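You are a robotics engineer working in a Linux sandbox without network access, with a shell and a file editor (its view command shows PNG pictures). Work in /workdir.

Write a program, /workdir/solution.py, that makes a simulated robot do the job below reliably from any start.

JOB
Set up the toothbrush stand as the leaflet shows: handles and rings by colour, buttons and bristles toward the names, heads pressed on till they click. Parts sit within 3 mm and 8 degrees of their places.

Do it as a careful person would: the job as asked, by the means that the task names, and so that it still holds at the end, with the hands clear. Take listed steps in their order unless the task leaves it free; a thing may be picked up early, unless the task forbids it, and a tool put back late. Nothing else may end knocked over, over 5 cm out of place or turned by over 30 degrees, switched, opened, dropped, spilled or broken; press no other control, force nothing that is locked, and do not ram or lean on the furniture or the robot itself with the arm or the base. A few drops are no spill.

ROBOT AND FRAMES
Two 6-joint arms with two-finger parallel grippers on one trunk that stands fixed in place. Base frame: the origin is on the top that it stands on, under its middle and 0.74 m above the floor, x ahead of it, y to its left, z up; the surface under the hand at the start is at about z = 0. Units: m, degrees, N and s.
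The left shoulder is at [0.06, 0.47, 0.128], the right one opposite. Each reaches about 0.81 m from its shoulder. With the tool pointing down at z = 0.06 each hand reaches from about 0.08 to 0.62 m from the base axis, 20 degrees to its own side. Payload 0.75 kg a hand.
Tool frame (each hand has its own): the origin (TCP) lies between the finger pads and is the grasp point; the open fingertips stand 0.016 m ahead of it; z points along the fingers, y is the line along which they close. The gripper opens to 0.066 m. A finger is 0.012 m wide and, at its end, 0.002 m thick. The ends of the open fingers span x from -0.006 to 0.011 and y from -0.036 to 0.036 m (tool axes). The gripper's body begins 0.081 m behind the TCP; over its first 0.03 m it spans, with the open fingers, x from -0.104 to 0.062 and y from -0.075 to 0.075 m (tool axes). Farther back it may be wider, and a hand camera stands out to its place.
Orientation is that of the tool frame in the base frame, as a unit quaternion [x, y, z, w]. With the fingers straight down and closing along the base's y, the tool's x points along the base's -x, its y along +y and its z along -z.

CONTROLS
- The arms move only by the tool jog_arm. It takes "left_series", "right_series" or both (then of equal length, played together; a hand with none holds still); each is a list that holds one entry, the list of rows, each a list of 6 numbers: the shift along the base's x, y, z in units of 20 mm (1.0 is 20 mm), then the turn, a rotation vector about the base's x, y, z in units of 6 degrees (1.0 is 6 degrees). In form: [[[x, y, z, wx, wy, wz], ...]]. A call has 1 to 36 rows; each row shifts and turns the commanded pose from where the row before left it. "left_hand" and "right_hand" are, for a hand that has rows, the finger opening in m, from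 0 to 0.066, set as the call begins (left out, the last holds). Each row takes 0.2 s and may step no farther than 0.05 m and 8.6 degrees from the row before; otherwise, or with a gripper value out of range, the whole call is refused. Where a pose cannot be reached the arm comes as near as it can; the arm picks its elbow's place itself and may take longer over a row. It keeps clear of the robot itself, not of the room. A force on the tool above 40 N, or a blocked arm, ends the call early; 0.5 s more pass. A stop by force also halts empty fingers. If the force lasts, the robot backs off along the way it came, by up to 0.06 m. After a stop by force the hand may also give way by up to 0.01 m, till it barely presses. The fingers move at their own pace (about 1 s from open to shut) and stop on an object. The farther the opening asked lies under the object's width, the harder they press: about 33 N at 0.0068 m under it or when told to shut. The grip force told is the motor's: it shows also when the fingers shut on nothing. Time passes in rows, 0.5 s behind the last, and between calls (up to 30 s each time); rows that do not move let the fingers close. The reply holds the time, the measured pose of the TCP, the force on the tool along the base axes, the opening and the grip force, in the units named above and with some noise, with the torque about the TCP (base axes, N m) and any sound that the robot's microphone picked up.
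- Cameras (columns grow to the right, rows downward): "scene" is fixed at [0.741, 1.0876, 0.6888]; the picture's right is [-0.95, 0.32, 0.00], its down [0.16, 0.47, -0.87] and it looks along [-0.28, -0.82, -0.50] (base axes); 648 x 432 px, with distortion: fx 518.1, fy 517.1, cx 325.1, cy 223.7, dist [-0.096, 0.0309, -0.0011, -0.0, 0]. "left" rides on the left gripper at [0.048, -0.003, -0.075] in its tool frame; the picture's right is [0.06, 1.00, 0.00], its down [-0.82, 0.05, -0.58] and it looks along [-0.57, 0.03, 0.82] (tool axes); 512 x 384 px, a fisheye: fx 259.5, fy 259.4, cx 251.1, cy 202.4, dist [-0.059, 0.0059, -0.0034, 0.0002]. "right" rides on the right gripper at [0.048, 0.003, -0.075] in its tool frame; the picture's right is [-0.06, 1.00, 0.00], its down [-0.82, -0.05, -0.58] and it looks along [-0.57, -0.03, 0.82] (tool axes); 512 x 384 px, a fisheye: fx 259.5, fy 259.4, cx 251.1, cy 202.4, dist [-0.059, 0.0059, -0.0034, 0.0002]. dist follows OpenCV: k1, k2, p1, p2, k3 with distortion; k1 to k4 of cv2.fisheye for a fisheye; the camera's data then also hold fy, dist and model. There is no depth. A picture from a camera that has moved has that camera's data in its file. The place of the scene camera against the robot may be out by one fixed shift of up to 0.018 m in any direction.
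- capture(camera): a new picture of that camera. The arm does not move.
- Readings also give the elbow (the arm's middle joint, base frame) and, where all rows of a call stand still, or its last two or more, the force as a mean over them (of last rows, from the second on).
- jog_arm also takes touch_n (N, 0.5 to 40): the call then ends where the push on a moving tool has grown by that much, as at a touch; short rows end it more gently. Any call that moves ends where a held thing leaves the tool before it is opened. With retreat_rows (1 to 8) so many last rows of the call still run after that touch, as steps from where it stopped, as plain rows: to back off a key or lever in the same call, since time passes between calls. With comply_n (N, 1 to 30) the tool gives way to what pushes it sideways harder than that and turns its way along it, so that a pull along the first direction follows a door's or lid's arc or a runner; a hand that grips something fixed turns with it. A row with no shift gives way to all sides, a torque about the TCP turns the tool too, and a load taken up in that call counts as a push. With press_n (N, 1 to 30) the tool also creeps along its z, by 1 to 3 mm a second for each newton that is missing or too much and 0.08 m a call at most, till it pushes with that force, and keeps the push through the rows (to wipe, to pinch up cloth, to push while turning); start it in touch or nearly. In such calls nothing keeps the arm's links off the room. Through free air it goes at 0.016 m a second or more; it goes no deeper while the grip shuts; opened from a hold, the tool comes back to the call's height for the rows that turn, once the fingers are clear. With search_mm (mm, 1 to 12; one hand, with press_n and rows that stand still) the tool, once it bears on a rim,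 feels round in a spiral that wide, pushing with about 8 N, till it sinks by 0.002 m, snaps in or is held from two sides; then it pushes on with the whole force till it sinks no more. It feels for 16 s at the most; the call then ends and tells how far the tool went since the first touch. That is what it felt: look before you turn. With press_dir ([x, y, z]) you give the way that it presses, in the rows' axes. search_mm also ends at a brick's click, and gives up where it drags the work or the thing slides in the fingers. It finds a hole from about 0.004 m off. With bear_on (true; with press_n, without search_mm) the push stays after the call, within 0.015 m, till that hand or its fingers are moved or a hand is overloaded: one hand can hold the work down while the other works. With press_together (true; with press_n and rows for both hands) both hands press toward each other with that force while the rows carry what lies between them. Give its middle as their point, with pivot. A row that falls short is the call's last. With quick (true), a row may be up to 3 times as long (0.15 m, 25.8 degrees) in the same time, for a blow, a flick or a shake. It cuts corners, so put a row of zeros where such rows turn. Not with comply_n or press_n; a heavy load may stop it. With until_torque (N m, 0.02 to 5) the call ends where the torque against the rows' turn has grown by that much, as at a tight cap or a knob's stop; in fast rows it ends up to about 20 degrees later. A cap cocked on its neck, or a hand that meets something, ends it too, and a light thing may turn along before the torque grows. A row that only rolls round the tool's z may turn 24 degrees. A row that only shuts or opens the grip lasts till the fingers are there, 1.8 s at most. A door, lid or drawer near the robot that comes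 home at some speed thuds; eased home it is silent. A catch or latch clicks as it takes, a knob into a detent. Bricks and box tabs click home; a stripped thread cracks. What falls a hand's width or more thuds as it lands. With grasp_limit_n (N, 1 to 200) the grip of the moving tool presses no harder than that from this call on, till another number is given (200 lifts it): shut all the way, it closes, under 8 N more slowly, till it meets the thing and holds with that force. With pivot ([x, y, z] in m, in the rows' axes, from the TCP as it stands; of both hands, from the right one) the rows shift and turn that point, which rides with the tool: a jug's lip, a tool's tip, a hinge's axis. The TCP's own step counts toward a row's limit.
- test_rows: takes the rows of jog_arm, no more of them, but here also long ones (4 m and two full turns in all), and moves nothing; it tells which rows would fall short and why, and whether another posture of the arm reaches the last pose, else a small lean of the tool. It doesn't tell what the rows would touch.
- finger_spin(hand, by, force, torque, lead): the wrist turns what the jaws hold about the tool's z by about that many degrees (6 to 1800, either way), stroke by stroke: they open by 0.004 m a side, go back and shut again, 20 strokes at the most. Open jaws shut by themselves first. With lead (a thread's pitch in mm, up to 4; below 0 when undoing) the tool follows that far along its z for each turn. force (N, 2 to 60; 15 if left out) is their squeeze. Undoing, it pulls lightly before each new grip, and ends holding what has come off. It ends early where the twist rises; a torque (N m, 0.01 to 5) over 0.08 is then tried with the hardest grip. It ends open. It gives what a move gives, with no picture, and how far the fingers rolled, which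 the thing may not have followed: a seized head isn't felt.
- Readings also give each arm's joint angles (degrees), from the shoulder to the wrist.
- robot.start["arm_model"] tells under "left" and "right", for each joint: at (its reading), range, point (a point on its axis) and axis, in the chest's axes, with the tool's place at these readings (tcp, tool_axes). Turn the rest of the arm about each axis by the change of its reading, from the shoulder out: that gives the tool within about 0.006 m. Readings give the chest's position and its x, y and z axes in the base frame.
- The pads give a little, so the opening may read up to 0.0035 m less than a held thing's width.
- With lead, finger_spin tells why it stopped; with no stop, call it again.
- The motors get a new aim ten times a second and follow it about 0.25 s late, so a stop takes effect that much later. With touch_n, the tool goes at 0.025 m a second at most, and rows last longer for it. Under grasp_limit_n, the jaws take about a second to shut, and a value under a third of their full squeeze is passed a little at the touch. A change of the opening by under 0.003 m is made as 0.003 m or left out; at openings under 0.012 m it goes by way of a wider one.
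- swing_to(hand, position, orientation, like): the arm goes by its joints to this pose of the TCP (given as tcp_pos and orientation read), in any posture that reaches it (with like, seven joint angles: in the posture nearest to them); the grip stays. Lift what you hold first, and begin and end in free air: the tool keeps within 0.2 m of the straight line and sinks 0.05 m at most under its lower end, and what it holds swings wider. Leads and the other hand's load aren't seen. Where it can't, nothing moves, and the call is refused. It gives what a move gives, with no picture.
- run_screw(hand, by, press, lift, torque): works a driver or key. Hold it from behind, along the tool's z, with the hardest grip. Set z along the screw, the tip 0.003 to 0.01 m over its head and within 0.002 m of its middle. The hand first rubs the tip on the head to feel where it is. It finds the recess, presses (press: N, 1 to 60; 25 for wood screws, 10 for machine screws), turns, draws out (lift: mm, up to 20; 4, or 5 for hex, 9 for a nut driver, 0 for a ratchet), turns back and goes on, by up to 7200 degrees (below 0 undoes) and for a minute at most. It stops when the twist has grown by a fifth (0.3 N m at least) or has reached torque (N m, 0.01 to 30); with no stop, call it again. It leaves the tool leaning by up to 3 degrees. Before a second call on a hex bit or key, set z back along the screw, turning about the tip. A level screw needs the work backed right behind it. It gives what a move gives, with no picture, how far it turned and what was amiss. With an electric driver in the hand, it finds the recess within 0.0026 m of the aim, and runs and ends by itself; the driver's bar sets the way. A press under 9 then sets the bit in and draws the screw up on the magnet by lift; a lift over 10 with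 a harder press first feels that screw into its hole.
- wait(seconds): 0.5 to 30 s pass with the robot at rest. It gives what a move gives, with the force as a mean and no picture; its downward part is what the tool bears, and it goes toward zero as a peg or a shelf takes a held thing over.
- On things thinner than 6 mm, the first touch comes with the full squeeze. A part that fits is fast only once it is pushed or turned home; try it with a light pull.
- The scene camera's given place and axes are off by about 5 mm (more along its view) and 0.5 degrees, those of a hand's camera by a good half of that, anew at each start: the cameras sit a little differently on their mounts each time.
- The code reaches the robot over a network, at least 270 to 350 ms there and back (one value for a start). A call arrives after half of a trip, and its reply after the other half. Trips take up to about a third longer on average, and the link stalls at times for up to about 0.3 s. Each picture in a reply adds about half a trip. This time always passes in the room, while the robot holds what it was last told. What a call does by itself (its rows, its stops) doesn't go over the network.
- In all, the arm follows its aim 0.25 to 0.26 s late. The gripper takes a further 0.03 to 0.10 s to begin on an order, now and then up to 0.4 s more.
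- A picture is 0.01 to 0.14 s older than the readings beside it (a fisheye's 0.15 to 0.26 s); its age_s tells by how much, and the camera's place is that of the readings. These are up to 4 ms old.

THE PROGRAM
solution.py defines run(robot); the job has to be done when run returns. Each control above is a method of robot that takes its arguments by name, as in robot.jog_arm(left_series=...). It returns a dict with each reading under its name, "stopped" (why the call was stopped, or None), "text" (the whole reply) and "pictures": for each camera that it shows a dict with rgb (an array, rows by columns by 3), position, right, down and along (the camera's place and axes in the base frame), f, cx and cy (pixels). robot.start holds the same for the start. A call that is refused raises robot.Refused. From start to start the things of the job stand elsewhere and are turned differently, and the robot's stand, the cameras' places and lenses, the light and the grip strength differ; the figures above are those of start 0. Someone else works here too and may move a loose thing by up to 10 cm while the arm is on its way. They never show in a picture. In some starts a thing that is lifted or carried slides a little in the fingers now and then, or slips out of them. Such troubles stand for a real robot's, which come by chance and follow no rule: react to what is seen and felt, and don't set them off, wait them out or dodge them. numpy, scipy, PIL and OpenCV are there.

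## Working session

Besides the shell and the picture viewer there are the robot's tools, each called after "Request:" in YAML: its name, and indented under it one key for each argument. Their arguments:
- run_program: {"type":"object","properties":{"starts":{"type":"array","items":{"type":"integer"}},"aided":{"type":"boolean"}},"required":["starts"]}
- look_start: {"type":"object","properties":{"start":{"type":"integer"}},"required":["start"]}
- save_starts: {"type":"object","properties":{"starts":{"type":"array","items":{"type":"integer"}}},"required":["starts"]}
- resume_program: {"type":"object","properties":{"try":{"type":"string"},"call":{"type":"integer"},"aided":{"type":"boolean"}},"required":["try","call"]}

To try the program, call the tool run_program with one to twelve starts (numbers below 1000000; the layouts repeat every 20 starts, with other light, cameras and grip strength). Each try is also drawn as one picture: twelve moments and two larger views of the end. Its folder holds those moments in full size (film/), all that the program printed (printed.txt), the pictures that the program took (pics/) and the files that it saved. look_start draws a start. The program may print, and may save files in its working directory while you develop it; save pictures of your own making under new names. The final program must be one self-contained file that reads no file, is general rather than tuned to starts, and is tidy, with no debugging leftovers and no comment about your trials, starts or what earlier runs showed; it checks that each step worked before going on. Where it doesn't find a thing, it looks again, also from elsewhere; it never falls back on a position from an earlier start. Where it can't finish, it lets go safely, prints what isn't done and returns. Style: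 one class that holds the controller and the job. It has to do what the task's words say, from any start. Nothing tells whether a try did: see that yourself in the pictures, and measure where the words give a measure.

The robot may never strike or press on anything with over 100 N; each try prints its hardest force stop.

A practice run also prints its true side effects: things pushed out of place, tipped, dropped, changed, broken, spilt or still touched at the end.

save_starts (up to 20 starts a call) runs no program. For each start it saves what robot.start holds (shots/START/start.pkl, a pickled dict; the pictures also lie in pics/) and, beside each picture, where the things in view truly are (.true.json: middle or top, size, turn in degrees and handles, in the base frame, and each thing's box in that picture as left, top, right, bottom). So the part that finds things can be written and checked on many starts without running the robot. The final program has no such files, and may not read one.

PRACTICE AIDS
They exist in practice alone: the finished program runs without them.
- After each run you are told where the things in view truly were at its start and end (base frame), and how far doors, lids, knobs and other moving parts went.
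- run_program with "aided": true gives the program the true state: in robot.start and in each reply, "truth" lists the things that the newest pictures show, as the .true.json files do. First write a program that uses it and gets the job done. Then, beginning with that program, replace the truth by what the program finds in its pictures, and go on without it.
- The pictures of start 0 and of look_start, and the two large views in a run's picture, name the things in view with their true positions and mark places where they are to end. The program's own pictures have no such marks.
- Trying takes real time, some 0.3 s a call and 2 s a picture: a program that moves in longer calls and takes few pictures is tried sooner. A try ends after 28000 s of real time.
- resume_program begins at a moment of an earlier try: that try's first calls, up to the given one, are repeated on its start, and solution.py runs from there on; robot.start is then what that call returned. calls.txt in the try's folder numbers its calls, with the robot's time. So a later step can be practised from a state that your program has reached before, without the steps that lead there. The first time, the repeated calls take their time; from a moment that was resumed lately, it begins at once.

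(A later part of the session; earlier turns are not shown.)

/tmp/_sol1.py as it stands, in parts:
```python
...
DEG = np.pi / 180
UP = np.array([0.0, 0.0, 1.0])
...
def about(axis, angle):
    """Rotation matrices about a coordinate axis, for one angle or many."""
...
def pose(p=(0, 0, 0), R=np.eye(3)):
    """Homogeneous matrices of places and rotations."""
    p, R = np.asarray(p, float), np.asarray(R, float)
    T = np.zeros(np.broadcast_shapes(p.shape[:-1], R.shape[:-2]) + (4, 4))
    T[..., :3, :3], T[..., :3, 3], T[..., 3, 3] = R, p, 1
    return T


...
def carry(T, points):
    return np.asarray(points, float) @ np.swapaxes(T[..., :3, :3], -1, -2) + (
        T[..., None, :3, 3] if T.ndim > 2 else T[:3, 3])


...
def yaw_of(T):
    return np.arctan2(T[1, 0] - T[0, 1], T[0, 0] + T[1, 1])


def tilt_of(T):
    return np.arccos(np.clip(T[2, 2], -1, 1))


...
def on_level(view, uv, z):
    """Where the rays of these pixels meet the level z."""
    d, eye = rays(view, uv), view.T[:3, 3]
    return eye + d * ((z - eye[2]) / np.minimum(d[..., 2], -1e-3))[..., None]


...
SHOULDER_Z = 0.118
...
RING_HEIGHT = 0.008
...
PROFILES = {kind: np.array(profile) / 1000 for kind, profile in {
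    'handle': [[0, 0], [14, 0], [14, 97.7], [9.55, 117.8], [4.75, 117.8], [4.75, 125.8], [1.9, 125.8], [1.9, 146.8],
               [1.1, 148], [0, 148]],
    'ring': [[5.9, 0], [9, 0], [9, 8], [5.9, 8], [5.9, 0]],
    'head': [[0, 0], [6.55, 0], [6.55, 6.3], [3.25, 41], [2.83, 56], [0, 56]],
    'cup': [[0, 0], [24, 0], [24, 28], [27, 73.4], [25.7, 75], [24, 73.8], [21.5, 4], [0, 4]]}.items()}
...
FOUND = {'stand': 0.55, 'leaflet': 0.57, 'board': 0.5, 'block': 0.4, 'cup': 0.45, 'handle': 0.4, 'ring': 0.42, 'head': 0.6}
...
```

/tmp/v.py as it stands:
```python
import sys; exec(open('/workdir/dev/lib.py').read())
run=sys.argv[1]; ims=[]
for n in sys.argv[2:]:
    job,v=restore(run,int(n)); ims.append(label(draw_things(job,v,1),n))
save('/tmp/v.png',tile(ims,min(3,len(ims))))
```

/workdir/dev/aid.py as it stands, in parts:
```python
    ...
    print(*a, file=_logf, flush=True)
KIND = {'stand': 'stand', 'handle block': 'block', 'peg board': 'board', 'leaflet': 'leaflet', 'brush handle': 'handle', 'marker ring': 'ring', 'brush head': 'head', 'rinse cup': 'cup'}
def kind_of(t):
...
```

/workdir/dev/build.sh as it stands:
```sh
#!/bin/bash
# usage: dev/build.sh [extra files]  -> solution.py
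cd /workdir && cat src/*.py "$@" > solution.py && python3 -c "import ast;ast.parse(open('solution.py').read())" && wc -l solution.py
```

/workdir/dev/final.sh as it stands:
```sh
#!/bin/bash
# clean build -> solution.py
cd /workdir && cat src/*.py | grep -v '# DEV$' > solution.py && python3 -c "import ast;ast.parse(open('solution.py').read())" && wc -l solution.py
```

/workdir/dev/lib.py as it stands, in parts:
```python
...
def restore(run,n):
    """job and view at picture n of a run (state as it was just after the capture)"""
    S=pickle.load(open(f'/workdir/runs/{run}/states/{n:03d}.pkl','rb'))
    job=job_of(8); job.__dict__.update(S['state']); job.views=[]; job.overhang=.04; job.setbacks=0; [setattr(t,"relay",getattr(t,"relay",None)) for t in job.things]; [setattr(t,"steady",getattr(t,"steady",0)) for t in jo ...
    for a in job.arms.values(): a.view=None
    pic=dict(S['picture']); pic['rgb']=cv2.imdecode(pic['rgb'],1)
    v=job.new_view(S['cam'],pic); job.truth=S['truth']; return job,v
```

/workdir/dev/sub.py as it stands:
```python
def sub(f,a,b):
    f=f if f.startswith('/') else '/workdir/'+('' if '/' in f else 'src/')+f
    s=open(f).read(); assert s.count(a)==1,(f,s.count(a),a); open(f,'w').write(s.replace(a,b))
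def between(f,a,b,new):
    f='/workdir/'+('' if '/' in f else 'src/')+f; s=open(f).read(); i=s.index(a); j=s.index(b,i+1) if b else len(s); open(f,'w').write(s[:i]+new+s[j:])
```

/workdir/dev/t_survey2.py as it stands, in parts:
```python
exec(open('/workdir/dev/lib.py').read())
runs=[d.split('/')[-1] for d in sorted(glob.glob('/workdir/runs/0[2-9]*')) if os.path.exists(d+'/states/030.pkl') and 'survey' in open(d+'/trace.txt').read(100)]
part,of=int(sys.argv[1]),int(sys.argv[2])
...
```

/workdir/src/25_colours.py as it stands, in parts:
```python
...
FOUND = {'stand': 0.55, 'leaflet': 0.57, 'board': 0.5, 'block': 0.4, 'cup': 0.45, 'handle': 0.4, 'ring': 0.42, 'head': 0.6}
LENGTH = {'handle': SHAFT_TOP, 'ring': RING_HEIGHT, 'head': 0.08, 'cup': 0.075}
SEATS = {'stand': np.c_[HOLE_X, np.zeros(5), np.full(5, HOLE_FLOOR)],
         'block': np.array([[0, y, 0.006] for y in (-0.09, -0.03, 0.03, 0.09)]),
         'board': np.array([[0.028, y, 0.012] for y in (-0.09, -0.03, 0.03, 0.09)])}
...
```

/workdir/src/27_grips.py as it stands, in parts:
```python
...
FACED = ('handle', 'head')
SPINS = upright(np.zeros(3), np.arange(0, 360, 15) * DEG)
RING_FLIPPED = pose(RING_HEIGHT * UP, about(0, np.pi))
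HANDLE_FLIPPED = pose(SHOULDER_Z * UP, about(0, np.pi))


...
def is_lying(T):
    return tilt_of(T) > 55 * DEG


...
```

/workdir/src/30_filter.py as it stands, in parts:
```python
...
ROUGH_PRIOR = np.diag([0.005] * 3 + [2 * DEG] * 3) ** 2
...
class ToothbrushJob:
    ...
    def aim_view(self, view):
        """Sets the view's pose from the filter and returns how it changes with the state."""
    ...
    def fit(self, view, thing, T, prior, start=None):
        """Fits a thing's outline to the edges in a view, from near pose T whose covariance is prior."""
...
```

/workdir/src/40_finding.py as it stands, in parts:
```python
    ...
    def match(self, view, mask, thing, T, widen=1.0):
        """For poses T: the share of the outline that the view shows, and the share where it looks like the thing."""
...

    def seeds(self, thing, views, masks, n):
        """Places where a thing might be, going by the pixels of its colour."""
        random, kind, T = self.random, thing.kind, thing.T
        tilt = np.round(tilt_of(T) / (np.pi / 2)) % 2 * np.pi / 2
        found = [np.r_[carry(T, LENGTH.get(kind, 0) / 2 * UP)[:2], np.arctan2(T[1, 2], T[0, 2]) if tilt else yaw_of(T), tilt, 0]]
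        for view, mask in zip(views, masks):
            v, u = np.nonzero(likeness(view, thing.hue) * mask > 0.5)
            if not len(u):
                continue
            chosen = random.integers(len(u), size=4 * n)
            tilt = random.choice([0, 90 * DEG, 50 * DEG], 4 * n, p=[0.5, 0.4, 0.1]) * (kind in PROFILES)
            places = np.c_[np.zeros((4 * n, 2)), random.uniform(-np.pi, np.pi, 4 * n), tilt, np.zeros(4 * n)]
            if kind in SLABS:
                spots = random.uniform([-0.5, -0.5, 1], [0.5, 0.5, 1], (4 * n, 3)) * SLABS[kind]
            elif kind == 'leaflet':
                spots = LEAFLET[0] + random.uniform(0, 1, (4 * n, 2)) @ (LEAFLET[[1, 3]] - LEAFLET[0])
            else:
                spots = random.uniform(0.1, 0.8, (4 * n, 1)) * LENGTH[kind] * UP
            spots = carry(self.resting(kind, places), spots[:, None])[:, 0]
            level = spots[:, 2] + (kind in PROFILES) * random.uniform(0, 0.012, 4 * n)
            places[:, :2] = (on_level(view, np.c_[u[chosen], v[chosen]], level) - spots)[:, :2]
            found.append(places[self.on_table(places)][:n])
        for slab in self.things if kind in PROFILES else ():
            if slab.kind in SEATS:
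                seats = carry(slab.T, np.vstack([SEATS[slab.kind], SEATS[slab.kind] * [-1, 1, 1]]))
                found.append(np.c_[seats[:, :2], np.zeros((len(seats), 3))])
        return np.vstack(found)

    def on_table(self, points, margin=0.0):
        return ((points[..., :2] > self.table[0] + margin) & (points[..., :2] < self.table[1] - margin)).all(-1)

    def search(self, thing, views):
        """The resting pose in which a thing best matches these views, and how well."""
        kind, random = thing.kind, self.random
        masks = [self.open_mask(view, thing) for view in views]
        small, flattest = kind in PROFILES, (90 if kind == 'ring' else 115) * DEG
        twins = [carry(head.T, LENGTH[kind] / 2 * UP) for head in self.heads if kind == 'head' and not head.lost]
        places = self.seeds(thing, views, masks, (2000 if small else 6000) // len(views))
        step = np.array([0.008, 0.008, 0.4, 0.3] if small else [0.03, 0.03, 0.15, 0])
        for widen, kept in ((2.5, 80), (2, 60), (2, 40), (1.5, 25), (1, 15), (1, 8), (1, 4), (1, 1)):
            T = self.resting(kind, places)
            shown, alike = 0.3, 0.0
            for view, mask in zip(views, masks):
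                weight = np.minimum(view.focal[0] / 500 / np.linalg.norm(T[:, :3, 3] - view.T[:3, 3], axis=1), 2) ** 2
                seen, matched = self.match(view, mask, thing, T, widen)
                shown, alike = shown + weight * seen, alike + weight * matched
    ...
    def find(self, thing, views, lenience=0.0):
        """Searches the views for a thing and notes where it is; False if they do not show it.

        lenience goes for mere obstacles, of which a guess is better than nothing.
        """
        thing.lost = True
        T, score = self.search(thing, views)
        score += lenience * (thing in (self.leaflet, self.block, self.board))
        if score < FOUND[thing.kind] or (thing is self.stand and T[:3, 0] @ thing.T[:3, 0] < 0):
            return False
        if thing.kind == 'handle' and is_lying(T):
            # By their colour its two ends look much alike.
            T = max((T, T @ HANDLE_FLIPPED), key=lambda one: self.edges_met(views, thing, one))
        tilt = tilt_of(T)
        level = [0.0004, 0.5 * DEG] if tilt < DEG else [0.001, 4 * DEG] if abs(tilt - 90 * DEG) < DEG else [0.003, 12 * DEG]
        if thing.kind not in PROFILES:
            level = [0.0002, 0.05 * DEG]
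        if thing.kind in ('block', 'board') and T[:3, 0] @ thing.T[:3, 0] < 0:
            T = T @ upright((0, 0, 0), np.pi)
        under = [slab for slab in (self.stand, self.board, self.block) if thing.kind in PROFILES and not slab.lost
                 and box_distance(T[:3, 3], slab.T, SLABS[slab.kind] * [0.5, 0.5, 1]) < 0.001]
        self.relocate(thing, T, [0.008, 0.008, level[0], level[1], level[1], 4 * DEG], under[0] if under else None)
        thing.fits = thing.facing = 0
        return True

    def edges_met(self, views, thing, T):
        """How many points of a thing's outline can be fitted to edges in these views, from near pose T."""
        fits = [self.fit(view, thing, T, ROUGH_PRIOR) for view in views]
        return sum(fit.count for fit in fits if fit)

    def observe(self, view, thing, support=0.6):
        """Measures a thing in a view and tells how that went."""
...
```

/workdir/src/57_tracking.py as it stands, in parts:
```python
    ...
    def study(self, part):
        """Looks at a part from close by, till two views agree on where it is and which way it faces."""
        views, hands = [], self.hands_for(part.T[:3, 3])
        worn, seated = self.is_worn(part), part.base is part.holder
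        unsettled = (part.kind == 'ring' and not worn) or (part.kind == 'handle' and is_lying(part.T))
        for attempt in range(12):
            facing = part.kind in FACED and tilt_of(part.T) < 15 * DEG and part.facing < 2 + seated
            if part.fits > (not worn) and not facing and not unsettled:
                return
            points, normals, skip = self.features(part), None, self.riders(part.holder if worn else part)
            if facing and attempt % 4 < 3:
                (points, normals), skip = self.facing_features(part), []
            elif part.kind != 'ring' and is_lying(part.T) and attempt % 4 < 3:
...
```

```bash
cd /workdir && sed -n 462,600p runs/045_start228/trace.txt | sed 's/ \(stan\|boar\|bloc\|cup\|[tbpy]hand\|[tbpy]ring\):[^ ]*//g' | cut -c1-125 | grep -v "recover\|bring"; grep -c "let_go head" runs/04[2-5]*/trace.txt | tr '\n' ' '
```

```text
      608 touch F20 aside [-0.7 -0. ] above -0.7 lean 0.8 yaw 0.4 miss [-0.3 -0.   1.3] [-2.6, -4.6, 11.2] 0.0096
      609 touch F0 aside [-0.7  0.1] above -0.6 lean 0.8 yaw 0.5 miss [-0.1  0.1  0.1] [1.0, 4.4, 3.4] 0.0096
609 [1476s] let_go head2*   phand
   #176 r head2:F head0:F head1:F head2:-1~2.0 head1:-1~2.0 head0:-1~2.0
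612 [1482s] study head2
   #177 r head2:F(0.83,0.64)e[-2,0,-1]y-1 head1:F head2:-0~2.0 head1:-1~2.0
   in_place head2 True [ 0.1 -1.5  0.8  0.4] 3 e[-2,0,-1]y-1
614 [1485s] put_aside head2
614 [1485s] study head3
   in_place head3 False [ 290.5 -126.4    0.2    9. ] 2 e[-2,-7,-1]y-3
   plan head3 right relay [ 0.34 -0.57] pitch -45 w 0.0105 worth -1.65
614 [1491s] pick head3 
   #178 r head3:F(0.84,0.28)e[-3,-1,2]y-2t2/0 head3:+1~2.0
   #179 r head3:F(0.91,0.90)e[-3,0,2]y-1t2/0 head3:+1~2.0
   #180 r head3:F(0.94,1.00)e[-3,0,2]y-1 head3:+1~2.0
   shut 0.0081 33.0
   #181 r head3*:F(0.94,1.03)e[-3,0,2]y-0q0.53/0.00 head3*:+1~2.0
   plan head3* right relay [ 0.35 -0.57] pitch -48 w None worth 0.10
625 [1519s] set_down head3* 
   #182 r head3*:T(0.82,0.48)e[-2,-4,2]y-0t2/2q0.56/0.00 head3*:-1~2.0
   #183 l leaf:T head3*:F(0.68,0.93,0.81,25,1)e[-2,-4,1]y-1t2/2q0.76/0.82
   #184 r head3*:H()e[-2,-4,1]y-0
   touched [ 1.9 -0.2]
641 [1570s] let_go head3*  
   shut 0.0089 4.2
   #185 r head3:F head3:-0~2.0
647 [1578s] study head3
   #186 r head3:G(1.00,0.35,0.16,22,-1)e[-34,30,32]y11t0/86
SETBACK 649 something is not where it was
   find head3 True 1 score 0.69 [ 0.383 -0.694  0.005] e[22,-77,22]y-18t52/86
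649 [1585s] study head3
   #187 r head3:T(0.88,0.61,0.37,43,-1)e[22,-77,22]y-18t52/86
   #188 r head3:T(0.70,0.88,0.42,55,-1)e[22,-77,22]y-18t52/86
   find head3 True 2 score 0.88 [ 0.296 -0.685  0.007] e[-51,-83,0]y179t90/86
   #189 r head3:T(1.00,0.57,0.44,63,-1)e[-51,-83,0]y179t90/86
   #190 r head3:T(1.00,0.29)e[-51,-83,0]y179t90/86
   #191 r head3:T(1.00,0.84,0.41,52,-1)e[-51,-83,0]y179t90/86
   find head3 True 5 score 0.85 [ 0.407 -0.63   0.007] e[-4,2,-4]y157t90/86
   #192 r head3:T(1.00,0.90,0.51,65,-1)e[-2,-2,-4]y160t90/86
   #193 r head3:T(1.00,0.83,0.51,69,-1)e[-2,-2,-4]y160t90/86
   #194 r head3:F(1.00,0.57,0.63,82,5)e[-3,-2,-3]y158t89/86
   find head3 True 8 score 0.72 [ 0.408 -0.631  0.007] e[-5,0,-2]y176t88/86
   in_place head3 False [ 609.3 -130.9   77.6  -34.5] 0 e[1,-7,5]y-176t78/86
   plan head3 right relay [ 0.48 -0.46] pitch 60 w 0.0105 worth -0.76
670 [1649s] pick head3 
   #195 r head3:T(1.00,0.98,0.46,51,-1)e[1,-7,5]y-176t78/86
   #196 r head3:T(1.00,0.99,0.41,58,-1)e[1,-7,5]y-176t78/86
   #197 r head3:T(1.00,0.95,0.34,56,-1)e[1,-7,5]y-176t78/86
   shut 0.0096 32.9
   #198 r head3*:G(0.87,0.90,0.34,52,-1)e[0,-7,6]y-179t78/86q0.23/0.38
   plan head3* right relay [ 0.48 -0.45] pitch 61 w None worth 0.10
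684 [1680s] set_down head3* 
   #199 r head3*:G(0.77,0.60,0.43,66,-1)e[-9,-8,-4]y-179t1/162q0.22/0.46
   #200 l head3*:T(0.49,0.92,0.53,19,-1)e[-9,-7,-4]y-179t1/162q0.50/0.55
   #201 l head3*:T(0.70,0.80,0.59,20,-1)e[-9,-7,-4]y-179t1/162q0.55/0.56
   #202 r head3*:H()e[-9,-8,-3]y-180t3/160
   touched [ 0.5 -0.2]
702 [1723s] let_go head3*  
   shut 0.0107 4.2
   #203 r head3:G(0.96,0.22)e[-58,-31,32]y-179t0/86
708 [1729s] study head3
   #204 r head3:G(1.00,0.73,0.52,48,-1)e[-58,-31,32]y-179t0/86
SETBACK 711 something is not where it was
   find head3 True 1 score 0.82 [ 0.514 -0.435  0.   ] e[-26,-19,32]y92t0/86
711 [1735s] study head3
   #205 r head3:T(1.00,0.77,0.44,26,-1)e[-26,-19,32]y92t0/86
   #206 r head3:T(1.00,0.62,0.52,46,-1)e[-26,-19,32]y92t0/86
   find head3 True 2 score 0.72 [ 0.511 -0.434  0.   ] e[-28,-15,32]y164t0/86
   face_head 0.06 e[-29,-17,32]y164t1/86
   #207 r head3:G(1.00,0.27)e[-29,-17,32]y164t1/86
SETBACK 717 something is not where it was
   find head3 True 2 score 0.90 [ 0.574 -0.402  0.007] e[-2,-2,1]y169t90/86
717 [1745s] study head3
   #208 r head3:F(0.94,0.99,0.97,128,4)e[-2,-3,4]y169t86/86
   #209 r head3:F(1.00,0.86,0.80,99,4)e[-2,-3,4]y169t86/86
   in_place head3 False [ 513.7 -132.2   85.4 -152.6] 0 e[-2,-3,4]y169t86/86
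   plan head3 right relay [ 0.44 -0.46] pitch 45 w 0.0105 worth -1.10
721 [1763s] pick head3 
   #210 r head3:F(1.00,0.99,0.98,101,1)e[-2,-3,4]y169t86/86
   #211 r head3:F(1.00,0.99,0.93,126,2)e[-2,-3,4]y169t86/86
   #212 r head3:F(1.00,0.99,0.90,154,0)e[-2,-3,4]y169t86/86
   shut 0.0078 32.8
   #213 r head3*:F()e[-2,-4,2]y173t90/86q0.26/0.78
   plan head3* right relay [ 0.42 -0.45] pitch 51 w None worth 0.10
738 [1799s] set_down head3* 
   #214 r head3*:F(0.59,0.69,0.87,146,0)e[-2,-6,-1]y171t1/4q0.76/0.00
   #215 l head3*:F(0.70,0.92,0.84,27,2)e[-3,-6,1]y171t1/4q0.80/0.80
   #216 l head3*:F(0.35,0.91,1.00,17,2)e[-3,-6,0]y171t2/4q0.90/0.00
   #217 r head3*:H()e[-2,-6,0]y170t1/4
   touched [1.9 1. ]
755 [1842s] let_go head3*  
   shut 0.0085 4.5
   #218 r head3:F
761 [1851s] study head3
   #219 r head3:F(0.45,0.09)e[-3,-8,0]y173
   #220 r head3:T(1.00,0.59,0.58,55,-1)e[-3,-8,0]y173
   face_head 0.15 e[-2,-3,0]y3
   #221 r head3:F(0.88,0.40)e[-2,-3,0]y-0 head3:+0~2.0
   #222 r head3:F(0.82,0.93,0.86,108,4)e[-2,-3,0]y-0
   #223 r head3:F(0.92,0.39)e[-2,-3,0]y0 head3:+1~2.0
   in_place head3 False [ 445.1 -138.2    0.2  -85.2] 2 e[-2,-3,0]y0
   plan head3 right final pitch 30 w 0.011 worth 1.73
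772 [1872s] pick head3 
   #224 r head3:F(0.94,0.32)e[-2,-3,0]y-1 head3:-2~2.0
   #225 r head3:F(0.78,0.42)e[-2,-3,0]y-1 head3:-3~2.0
   #226 r head3:F(0.89,0.92,0.87,109,2)e[-2,-3,0]y-1
   shut 0.0096 33.1
   #227 r head3*:F(0.69,0.96,0.87,87,0)e[-1,-3,0]y-2q0.69/0.00
   plan head3* right final pitch 30 w None worth 1.13
784 [1889s] fit_in head3* 
   #228 r head2:F head3*:F(0.74,0.95,0.89,89,0)e[-2,0,1]y-2t10/10q0.70/0.00
   #229 r head2:F head3*:F(0.79,0.93,0.88,89,2)e[0,-1,0]y-2t29/30q0.70/0.00 head1:F
   #230 r head2:F head3*:F(0.70,1.00,0.89,91,1)e[-1,-1,1]y-3q0.74/0.00 head0:F head1:F
   #231 l head2:F head3*:F(0.37,1.00,0.79,57,1)e[-2,-1,-1]y-3q0.77/0.80 head1:F
795 [1923s] feel_in head3* 
   #232 r head2:F head3*:H()e[-1,0,0]y-2 head0:F head1:F
      798 touch F0 aside [-0.1 -0.1] above 16.3 lean 0.1 yaw 0.3 miss [-0.1 -0.   1.8] [5.0, 8.3, 3.2] 0.0096
      799 touch F0 aside [-0.2 -0.4] above 11.8 lean 1.0 yaw 0.4 miss [-0.1 -0.3  2.5] [-2.3, -7.2, 1.0] 0.0096
      800 touch F0 aside [-0.5  0.5] above 11.3 lean 0.8 yaw 1.0 miss [-0.4  0.6  6.5] [-1.2, -3.7, 6.6] 0.0096
   #233 r head2:F head3*:H()e[-2,-1,0]y-3 head0:F head1:F
801 [1939s] press_home head3*  
      802 touch F8 aside [ 0.4 -0.7] above 5.8 lean 0.3 yaw -0.1 miss [ 0.5 -0.7  1.6] [3.7, 7.1, 6.5] 0.0096
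      803 touch F8 aside [-0.6  0.3] above 4.7 lean 0.3 yaw 0.4 miss [-0.6  0.3  5.8] [1.6, -0.4, 11.3] 0.0096
      804 touch F12 aside [-0.7  0.1] above 3.2 lean 0.3 yaw 0.7 miss [-0.6  0.1  5.2] [-0.5, -2.6, 15.2] 0.0096
      805 touch F12 aside [-0.6  0.3] above 3.1 lean 0.3 yaw 0.6 miss [-0.6  0.4  5.1] [-1.1, -2.8, 13.7] 0.0096
   TEXT 806 ['heard: snap']
      806 touch F16 aside [-0.3 -0.5] above -1.3 lean 0.6 yaw 0.7 miss [-0.3 -0.5  0.7] [-2.8, -5.0, 11.5] 0.0096
      807 touch F0 aside [-0.2 -0.1] above -1.1 lean 0.4 yaw 0.9 miss [0.1 0.1 0.2] [3.2, 4.8, 3.5] 0.0096
807 [1961s] let_go head3*   yhand
   #234 r head2:F head3:F head0:F head1:F head3:+5~2.0
810 [1965s] study head3
   #235 r head2:F head3:F(0.93,0.99,0.83,87,2)e[-1,-1,-1]y1 head0:F head1:F
runs/042_start189/trace.txt:8 runs/042_start193/trace.txt:8 runs/042_start206/trace.txt:4 runs/042_start207/trace.txt:6 runs/042_start209/trace.txt:8 runs/042_start210/trace.txt:4 runs/042_start213/trace.txt:8 runs/042_start214/trace.txt:7 runs/044_start222/trace.txt:6 runs/044_start224/trace.txt:6 runs/044_start225/trace.txt:0 runs/044_start228/trace.txt:7 runs/044_start231/trace.txt:6 runs/044_start240/trace.txt:8 runs/044_start242/trace.txt:6 runs/044_start244/trace.txt:0 runs/044_start245/trace.txt:8 runs/044_start246/trace.txt:4 runs/045_start225/trace.txt:8 runs/045_start228/trace.txt:9 runs/045_start244/trace.txt:0 runs/045_start250/trace.txt:6 runs/045_start251/trace.txt:6 runs/045_start252/trace.txt:6 runs/045_start255/trace.txt:5 runs/045_start256/trace.txt:4 runs/045_start257/trace.txt:6 runs/045_start262/trace.txt:6 
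```

```bash
cd /workdir && OMP_NUM_THREADS=1 python3 /tmp/v.py 045_start228 186 188 191 193 196 205
```

```text
(no output)
```

View /tmp/v.png

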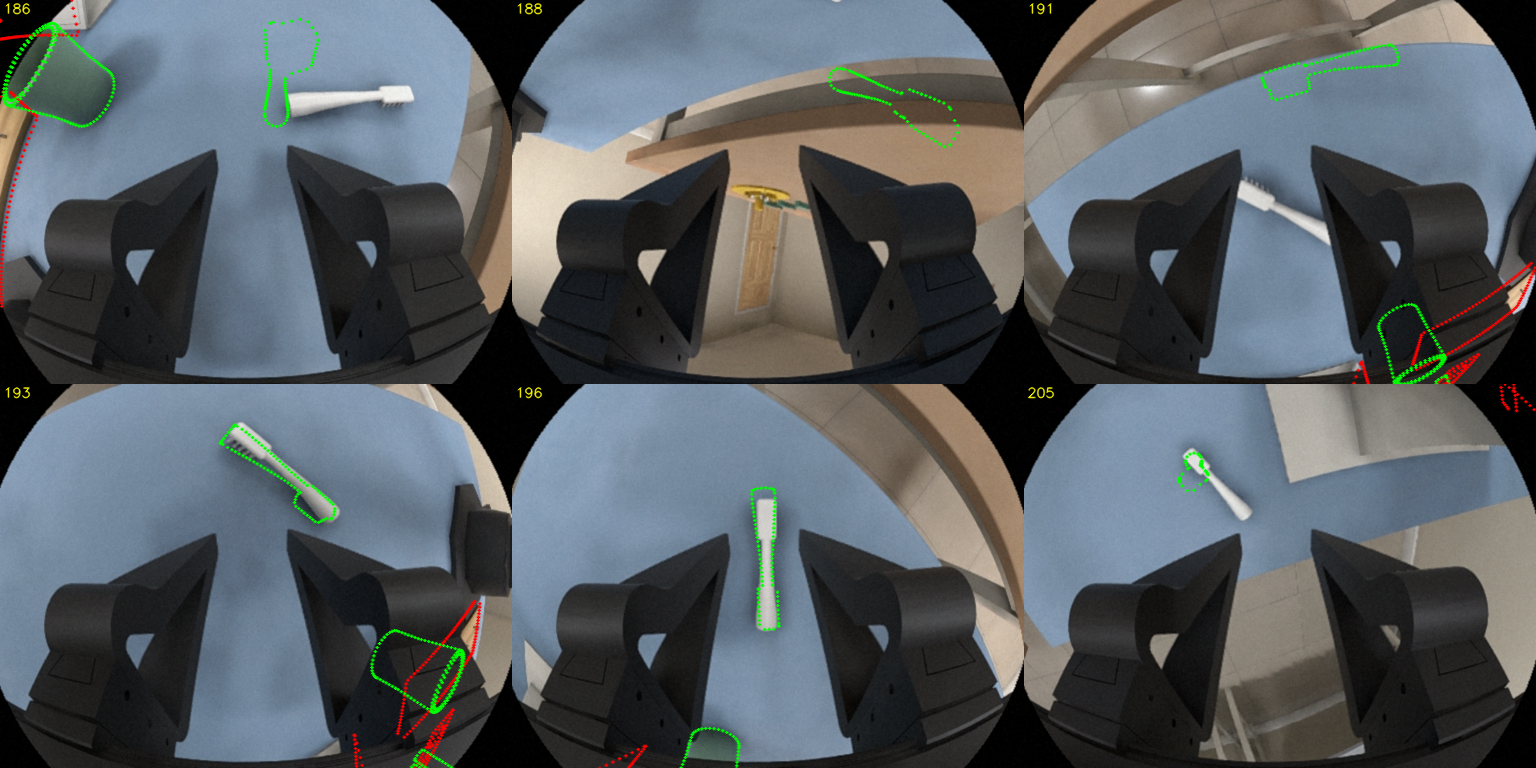

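```bash
cd /workdir && cat > dev/t_lying.py <<'E'
exec(open('/workdir/dev/lib.py').read())
def multi(run,ns):
    job,v=restore(run,ns[-1]); vs=[]
    for n in ns[:-1]:
        j2,v2=restore(run,n); job.aim_view(v2); vs.append(v2)
    return job,vs+[v]
A,B='045_start228','045_start250'
CASES=[(A,3,[186],187),(A,3,[186,187],187),(A,3,[189,190,191],187),(A,3,[192,193],187),(A,3,[193,194],187),(A,3,[196],187),(A,3,[204],209),(A,3,[205,206],209),(A,3,[207],209),(B,1,[153],156),(B,1,[154,155],156)]
for run,k,ns,ref in CASES:
    job,vs=multi(run,ns); h=job.heads[k]; T0=h.T.copy()
    t=[t for t in job.truth if 'head' in t['name'] and t['tilt']>60]; out=[]; t0=time.time()
    for seed in range(4):
        job.random=np.random.default_rng(seed); h.lost=True; h.T=pose([.4,-.3,0])
        ok=job.find(h,vs); T=h.T; c=carry(T,[0,-.0025,.04])
        f=[job.fit(v,h,T,ROUGH_PRIOR) for v in vs]
        out.append('%3.0fmm a%4.0f e%.2f'%(np.linalg.norm(c-t[0]['centre'])*1e3,np.arctan2(T[1,2],T[0,2])/DEG,np.mean([x.support for x in f if x] or [0])) if ok else 'none')
    print(ns,*out,'%.1fs'%((time.time()-t0)/4),sep=' | ')
print(job.table)
E
OMP_NUM_THREADS=1 python3 dev/t_lying.py; OMP_NUM_THREADS=1 python3 -c "
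exec(open('/workdir/dev/lib.py').read())
job,v=restore('045_start228',191); print(job.table, on_level(v,np.array([[200.,88],[300,55],[400,44]]),0))"
```

```text
[186] |   7mm a -49 e0.90 |   5mm a -49 e0.91 |   7mm a -49 e0.86 |   5mm a 132 e0.38 | 0.2s
[186, 187] |   4mm a 127 e0.46 |   4mm a 130 e0.46 |   5mm a 131 e0.38 |   6mm a -48 e0.93 | 0.3s
[189, 190, 191] |   6mm a 133 e0.67 |   9mm a -50 e0.76 |   8mm a 131 e0.51 |  13mm a -48 e0.90 | 0.4s
[192, 193] |   7mm a 127 e0.43 |   3mm a -53 e0.92 |   5mm a -50 e0.86 |   7mm a 127 e0.44 | 0.3s
[193, 194] |   6mm a -50 e0.78 |   6mm a -52 e0.80 |  81mm a   0 e0.36 |  82mm a   0 e0.36 | 0.3s
[196] |  45mm a   0 e0.69 |  45mm a   0 e0.70 |  45mm a   0 e0.68 |  45mm a   0 e0.49 | 0.2s
[204] |  45mm a   0 e0.60 |  46mm a   0 e0.56 |  46mm a   0 e0.65 |  46mm a   0 e0.62 | 0.2s
[205, 206] |  45mm a   0 e0.42 |  45mm a   0 e0.40 |  45mm a   0 e0.41 |  45mm a   0 e0.44 | 0.3s
[207] |   4mm a-155 e0.99 |   5mm a-154 e1.00 |   5mm a-155 e1.00 |   2mm a-154 e1.00 | 0.2s
[153] |   4mm a   8 e0.70 |   9mm a   6 e0.79 |   7mm a   5 e0.83 |   9mm a   4 e0.79 | 0.2s
[154, 155] |   3mm a   9 e0.83 |   5mm a   9 e0.81 |   3mm a   9 e0.81 |  16mm a   7 e0.72 | 0.3s
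[[-0.05 -0.6 ]
 [ 0.66  0.69]]
[[-0.07 -0.69]
 [ 0.64  0.6 ]] [[ 0.398  -0.6908  0.    ]
 [ 0.3369 -0.6923  0.    ]
 [ 0.263  -0.6904  0.    ]]
```

```bash
cd /workdir && cp -r src /tmp/src_before && cat > /tmp/e.py <<'E'
exec(open('/workdir/dev/sub.py').read())
sub('40_finding.py','''    def seeds(self, thing, views, masks, n):
        """Places where a thing might be, going by the pixels of its colour."""''','''    def seeds(self, thing, views, masks, n, tilts):
        """Places where a thing might be at one of these tilts, going by the pixels of its colour."""''')
sub('40_finding.py',"""            tilt = random.choice([0, 90 * DEG, 50 * DEG], 4 * n, p=[0.5, 0.4, 0.1]) * (kind in PROFILES)
            places = np.c_[np.zeros((4 * n, 2)), random.uniform(-np.pi, np.pi, 4 * n), tilt, np.zeros(4 * n)]
""","""            places = np.c_[np.zeros((4 * n, 2)), random.uniform(-np.pi, np.pi, 4 * n), random.choice(tilts, 4 * n), np.zeros(4 * n)]
""")
sub('40_finding.py',"""        return np.vstack(found)

    def on_table""","""        found = np.vstack(found)
        return found[np.isin(found[:, 3], tilts) | (np.arange(len(found)) == 0)]

    def on_table""")
sub('40_finding.py',"""        tilt = np.round(tilt_of(T) / (np.pi / 2)) % 2 * np.pi / 2
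        found = [np.r_[carry(T, LENGTH.get(kind, 0) / 2 * UP)[:2], np.arctan2(T[1, 2], T[0, 2]) if tilt else yaw_of(T), tilt, 0]]
""","""        yaw = np.arctan2(T[1, 2], T[0, 2]) if tilts[0] else yaw_of(T)
        found = [np.r_[carry(T, LENGTH.get(kind, 0) / 2 * UP)[:2], yaw, tilts[0], 0]]
""")
sub('40_finding.py',"""        found = np.vstack(found)
        return found[np.isin(found[:, 3], tilts) | (np.arange(len(found)) == 0)]
""","""        return np.vstack(found)
""")
sub('40_finding.py',"for slab in self.things if kind in PROFILES else ():\n            if slab.kind in SEATS:","for slab in self.things if kind in PROFILES and tilts is STANDING else ():\n            if slab.kind in SEATS:")
sub('40_finding.py',"def search(self, thing, views):","def search(self, thing, views, tilts=STANDING):")
sub('40_finding.py',"// len(views))","// len(views), tilts)")
sub('40_finding.py',"""        T, score = self.search(thing, views)
""","""        T, score = max((self.search(thing, views, tilts) for tilts in (STANDING, FALLEN)[:1 + (thing.kind in PROFILES)]),
                       key=lambda found: found[1])
""")
sub('40_finding.py',"""        if thing.kind == 'handle' and is_lying(T):
            # By their colour its two ends look much alike.
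            T = max((T, T @ HANDLE_FLIPPED), key=lambda one: self.edges_met(views, thing, one))
""","""        if thing.kind in FACED and is_lying(T):
            # By their colour its two ends look much alike.
            ends = np.vstack([T @ SPINS[::6], T @ FLIPPED[thing.kind] @ SPINS[::6]])
            T = max(ends, key=lambda one: self.edges_met(views, thing, one))
""")
sub('27_grips.py',"RING_FLIPPED = pose(RING_HEIGHT * UP, about(0, np.pi))\nHANDLE_FLIPPED = pose(SHOULDER_Z * UP, about(0, np.pi))\n",
 "FLIPPED = {kind: pose(min(length, SHOULDER_Z) * UP, about(0, np.pi)) for kind, length in LENGTH.items()}\n")
sub('60_planning.py',"RING_FLIPPED","FLIPPED['ring']")
sub('25_colours.py',"LENGTH = {","STANDING, FALLEN = (0,), (90 * DEG,) * 4 + (50 * DEG,)\nLENGTH = {")
sub('57_tracking.py',"(part.kind == 'handle' and is_lying(part.T))","(part.kind in FACED and is_lying(part.T))")
E
python3 /tmp/e.py; OMP_NUM_THREADS=1 python3 dev/t_lying.py; cat dev/t_survey2.py
```

```text
[186] |   5mm a -50 e0.93 |   5mm a -50 e0.92 |   6mm a -48 e0.95 |   4mm a -52 e0.94 | 0.6s
[186, 187] |   6mm a -49 e0.94 |   6mm a -49 e0.95 |   5mm a -50 e0.96 |   5mm a -50 e0.96 | 1.0s
[189, 190, 191] |   6mm a -49 e0.84 |   8mm a -48 e0.76 |   6mm a -48 e0.71 |  16mm a -50 e0.79 | 1.4s
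[192, 193] |   7mm a -52 e0.91 |   7mm a -53 e0.91 |   4mm a -53 e0.92 |   4mm a -52 e0.91 | 1.0s
[193, 194] |   5mm a -50 e0.79 |   5mm a -58 e0.80 |   8mm a -50 e0.76 |   4mm a -50 e0.77 | 1.0s
[196] |   5mm a -52 e1.00 |   5mm a -50 e1.00 |   4mm a -51 e1.00 |   4mm a -51 e1.00 | 0.5s
[204] |   3mm a-154 e0.95 |   5mm a-153 e0.95 |   3mm a-153 e0.98 |   1mm a-152 e0.96 | 0.5s
[205, 206] |   4mm a-153 e0.99 |   4mm a-153 e0.97 |   3mm a-153 e0.97 |   2mm a-153 e0.99 | 1.0s
[207] |   2mm a-154 e1.00 |   6mm a-152 e1.00 |   3mm a-154 e1.00 |   3mm a-154 e1.00 | 0.5s
[153] |   9mm a   6 e0.81 |   6mm a   6 e0.80 |   7mm a   9 e0.73 |   5mm a   4 e0.69 | 0.5s
[154, 155] |   5mm a   7 e0.85 |   4mm a   8 e0.85 |   6mm a   9 e0.80 |   4mm a   9 e0.81 | 1.0s
[[-0.05 -0.6 ]
 [ 0.66  0.69]]
exec(open('/workdir/dev/lib.py').read())
runs=[d.split('/')[-1] for d in sorted(glob.glob('/workdir/runs/0[2-9]*')) if os.path.exists(d+'/states/030.pkl') and 'survey' in open(d+'/trace.txt').read(100)]
part,of=int(sys.argv[1]),int(sys.argv[2])
if len(sys.argv)>4: runs=sys.argv[4:]
for run in runs[::-1][part::of]:
    S=[pickle.load(open(f'/workdir/runs/{run}/states/{n:03d}.pkl','rb')) for n in range(1,18)]
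    truth=merged([s['truth'] for s in S[:9]])
    for seed in map(int,sys.argv[3].split(',')):
        t0=time.time(); job,v=restore(run,3); job.random=np.random.default_rng(seed); job.views=[]
        for c in (*job.arms.values(),job.scene): c.blues=[]
        for n,s in enumerate(S[2:9]):
            for h in HANDS: job.arms[h].q,job.arms[h].opening=s['state']['arms'][h].q,s['state']['arms'][h].opening
            pic=dict(s['picture']); pic['rgb']=cv2.imdecode(pic['rgb'],1); v=job.new_view(s['cam'],pic); job.views.append(v)
            job.fit_fingers(v) if n else job.find_table([v])
        ag=[v.name[0] for v in job.find_stand(job.views)]; job.find_table(job.views)
        job.find_all([t for t in job.things if t.lost],job.views,0); bad=[]; used=[]
        for t in job.things:
            if t.lost: bad.append(t.name+':lost'); continue
            c=carry(t.T,[0,0,LENGTH.get(t.kind,0)/2]); L=[o for o in truth if kind_of(o)==t.kind and (t.kind not in('handle','ring') or o['name'].startswith(t.hue)) and id(o) not in used]
            if not L: continue
            o=min(L,key=lambda o:np.linalg.norm(o['centre']-c)); used.append(id(o)); e=np.linalg.norm((o['centre']-c)[:2])
            if e>(.025 if t.kind=='leaflet' else .014) or abs(tilt_of(t.T)/DEG-min(o['tilt'],180-o['tilt']))>(3 if t.kind!='ring' else 25): bad.append('%s:%.0fmm t%.0f/%d'%(t.name,e*1e3,tilt_of(t.T)/DEG,o['tilt']))
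        print(run,seed,''.join(ag),job.table.ravel().round(2),*bad,'%ds'%(time.time()-t0),flush=True)
```

```bash
cd /workdir && nproc; R=$(ls -d runs/04[245]_start* | xargs -n1 basename | grep -v 244 | tr '\n' ' '); for p in 0 1; do OMP_NUM_THREADS=1 timeout 560 python3 dev/t_survey2.py $p 2 0 $R > /tmp/sv$p.txt 2>&1 & done; wait; cat /tmp/sv0.txt /tmp/sv1.txt | sed 's/\[.*\]//' | cut -c1-170
```

```text
2
045_start262 0 rrlllrs  43s
045_start256 0 lrrslrl  42s
045_start252 0 rlrsllr  42s
045_start250 0 lrlrlrs  41s
045_start225 0 lrsrlrl  teal ring:6mm t87/0 41s
044_start245 0 rlrrsll  teal ring:lost blue ring:1mm t92/53 41s
044_start240 0 rrlsllr  39s
044_start228 0 lrslrlr  yellow ring:3mm t93/0 41s
044_start224 0 rlrrsll  yellow ring:1mm t95/0 40s
042_start214 0 lrrlsl  39s
042_start210 0 lrllrs  38s
042_start207 0 rrlsllr  41s
042_start193 0 lrrlrs  41s
045_start257 0 rrllsr  43s
045_start255 0 lrlrsrl  teal ring:7mm t89/0 42s
045_start251 0 llrrrsl  42s
045_start228 0 lrrslrl  41s
044_start246 0 lrslrrl  41s
044_start242 0 rlrlrsl  teal ring:11mm t0/90 41s
044_start231 0 lrrrlsl  41s
044_start225 0 rlslrlr  blue ring:1mm t89/53 42s
044_start222 0 rlrrsll  41s
042_start213 0 rrrlsl  39s
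042_start209 0 llrlsrr  40s
042_start206 0 rlrllsr  39s
042_start189 0 lrsrlr  teal ring:6mm t87/0 head:556mm t90/0 42s
```

```bash
cd /workdir && cat > /tmp/e.py <<'E'
exec(open('/workdir/dev/sub.py').read())
sub('40_finding.py',"""        T, score = max((self.search(thing, views, tilts) for tilts in (STANDING, FALLEN)[:1 + (thing.kind in PROFILES)]),
                       key=lambda found: found[1])
""","""        T, score = self.search(thing, views)
        # Till something has gone wrong, only a ring is likely to lie on its side.
        if thing.kind in PROFILES and (self.setbacks or thing.kind == 'ring' or score < FOUND[thing.kind] or is_lying(thing.T)):
            T, score = max((T, score), self.search(thing, views, FALLEN), key=lambda found: found[1])
""")
E
python3 /tmp/e.py; R=$(ls -d runs/04[245]_start* | xargs -n1 basename | grep -v 244 | tr '\n' ' '); for p in 0 1; do OMP_NUM_THREADS=1 timeout 570 python3 dev/t_survey2.py $p 2 0 $R > /tmp/sv$p.txt 2>&1 & done; wait; cat /tmp/sv0.txt /tmp/sv1.txt | sed 's/\[.*\]//' | grep ":" | cut -c1-170; cat /tmp/sv?.txt | wc -l
```

```text
045_start252 0 rlrsllr  head:14mm t0/0 head:14mm t0/0 head:14mm t1/0 30s
045_start225 0 lrsrlrl  teal ring:6mm t87/0 blue ring:0mm t91/53 29s
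044_start245 0 rlrrsll  teal ring:lost blue ring:2mm t92/53 30s
044_start228 0 lrslrlr  yellow ring:1mm t94/0 29s
044_start224 0 rlrrsll  yellow ring:4mm t97/0 30s
045_start255 0 lrlrsrl  teal ring:7mm t90/0 29s
045_start251 0 llrrrsl  yellow ring:8mm t93/0 29s
044_start242 0 rlrlrsl  teal ring:9mm t0/90 31s
044_start225 0 rlslrlr  blue ring:3mm t0/53 29s
042_start209 0 llrlsrr  pink handle:18mm t0/0 29s
042_start189 0 lrsrlr  teal ring:6mm t93/0 29s
26
```

```bash
cd /workdir && cat > dev/t_rings.py <<'E'
exec(open('/workdir/dev/t_lying.py').read().split("A,B=")[0]); import re
cases=[]
for f in sorted(glob.glob('runs/04[245]*/trace.txt')):
    L=open(f).read().split('\n')
    for i,l in enumerate(L):
        m=re.match(r'   find (.)ring \w+ 2 ',l)
        if m and L[i-1].startswith('   #') and L[i-2].startswith('   #'): cases.append((f.split('/')[1],'tbpy'.index(m[1]),[int(x.split()[0][1:]) for x in L[i-2:i]],l.split()[-1]))
bad=0
for run,k,ns,old in cases[int(sys.argv[1])::2]:
    job,vs=multi(run,ns); h=job.rings[k]
    t=[t for t in job.truth if t['name']==h.hue+' marker ring']
    if not t: continue
    ok=job.find(h,vs); [job.observe(v,h) for v in vs]; T=h.T; c=carry(T,[0,0,.004]); e=np.linalg.norm(c-t[0]['centre'])*1e3; tt=min(t[0]['tilt'],180-t[0]['tilt'])
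    if not ok or abs(tilt_of(T)/DEG-tt)>10 or e>9: print(run,h.name,ns,ok,'%.0fmm t%.0f/%d'%(e,tilt_of(T)/DEG,tt),'old',old)
print(len(cases))
E
for p in 0 1; do OMP_NUM_THREADS=1 timeout 570 python3 dev/t_rings.py $p & done; wait
```

```text
044_start231 teal ring [64, 65] True 11mm t1/0 old e[-12,1,0]
044_start231 pink ring [87, 88] True 11mm t1/0 old e[-10,1,0]
044_start240 teal ring [125, 126] True 10mm t1/0 old e[9,-4,0]
045_start228 yellow ring [102, 103] True 447mm t90/0 old e[306,377,29]t90/0
045_start251 pink ring [88, 89] True 10mm t0/0 old e[-10,1,0]
121
042_start207 yellow ring [63, 64] True 4mm t19/0 old e[3,0,0]
044_start224 blue ring [92, 93] True 5mm t0/90 old e[1,-3,-4]t0/90
044_start225 blue ring [140, 141] True 1mm t61/50 old e[1,1,-5]t0/50
044_start231 yellow ring [98, 99] True 10mm t0/0 old e[-8,-1,0]
044_start240 pink ring [92, 93] True 10mm t0/0 old e[11,-4,0]
045_start251 yellow ring [102, 103] True 9mm t1/0 old e[-9,1,0]
045_start262 yellow ring [65, 66] True 10mm t0/0 old e[8,1,0]
121
```

```bash
cd /workdir && dev/final.sh && cp solution.py dev/fallback_v3.py && dev/build.sh dev/aid.py dev/trace.py
```

```text
2706 solution.py
2854 solution.py
```

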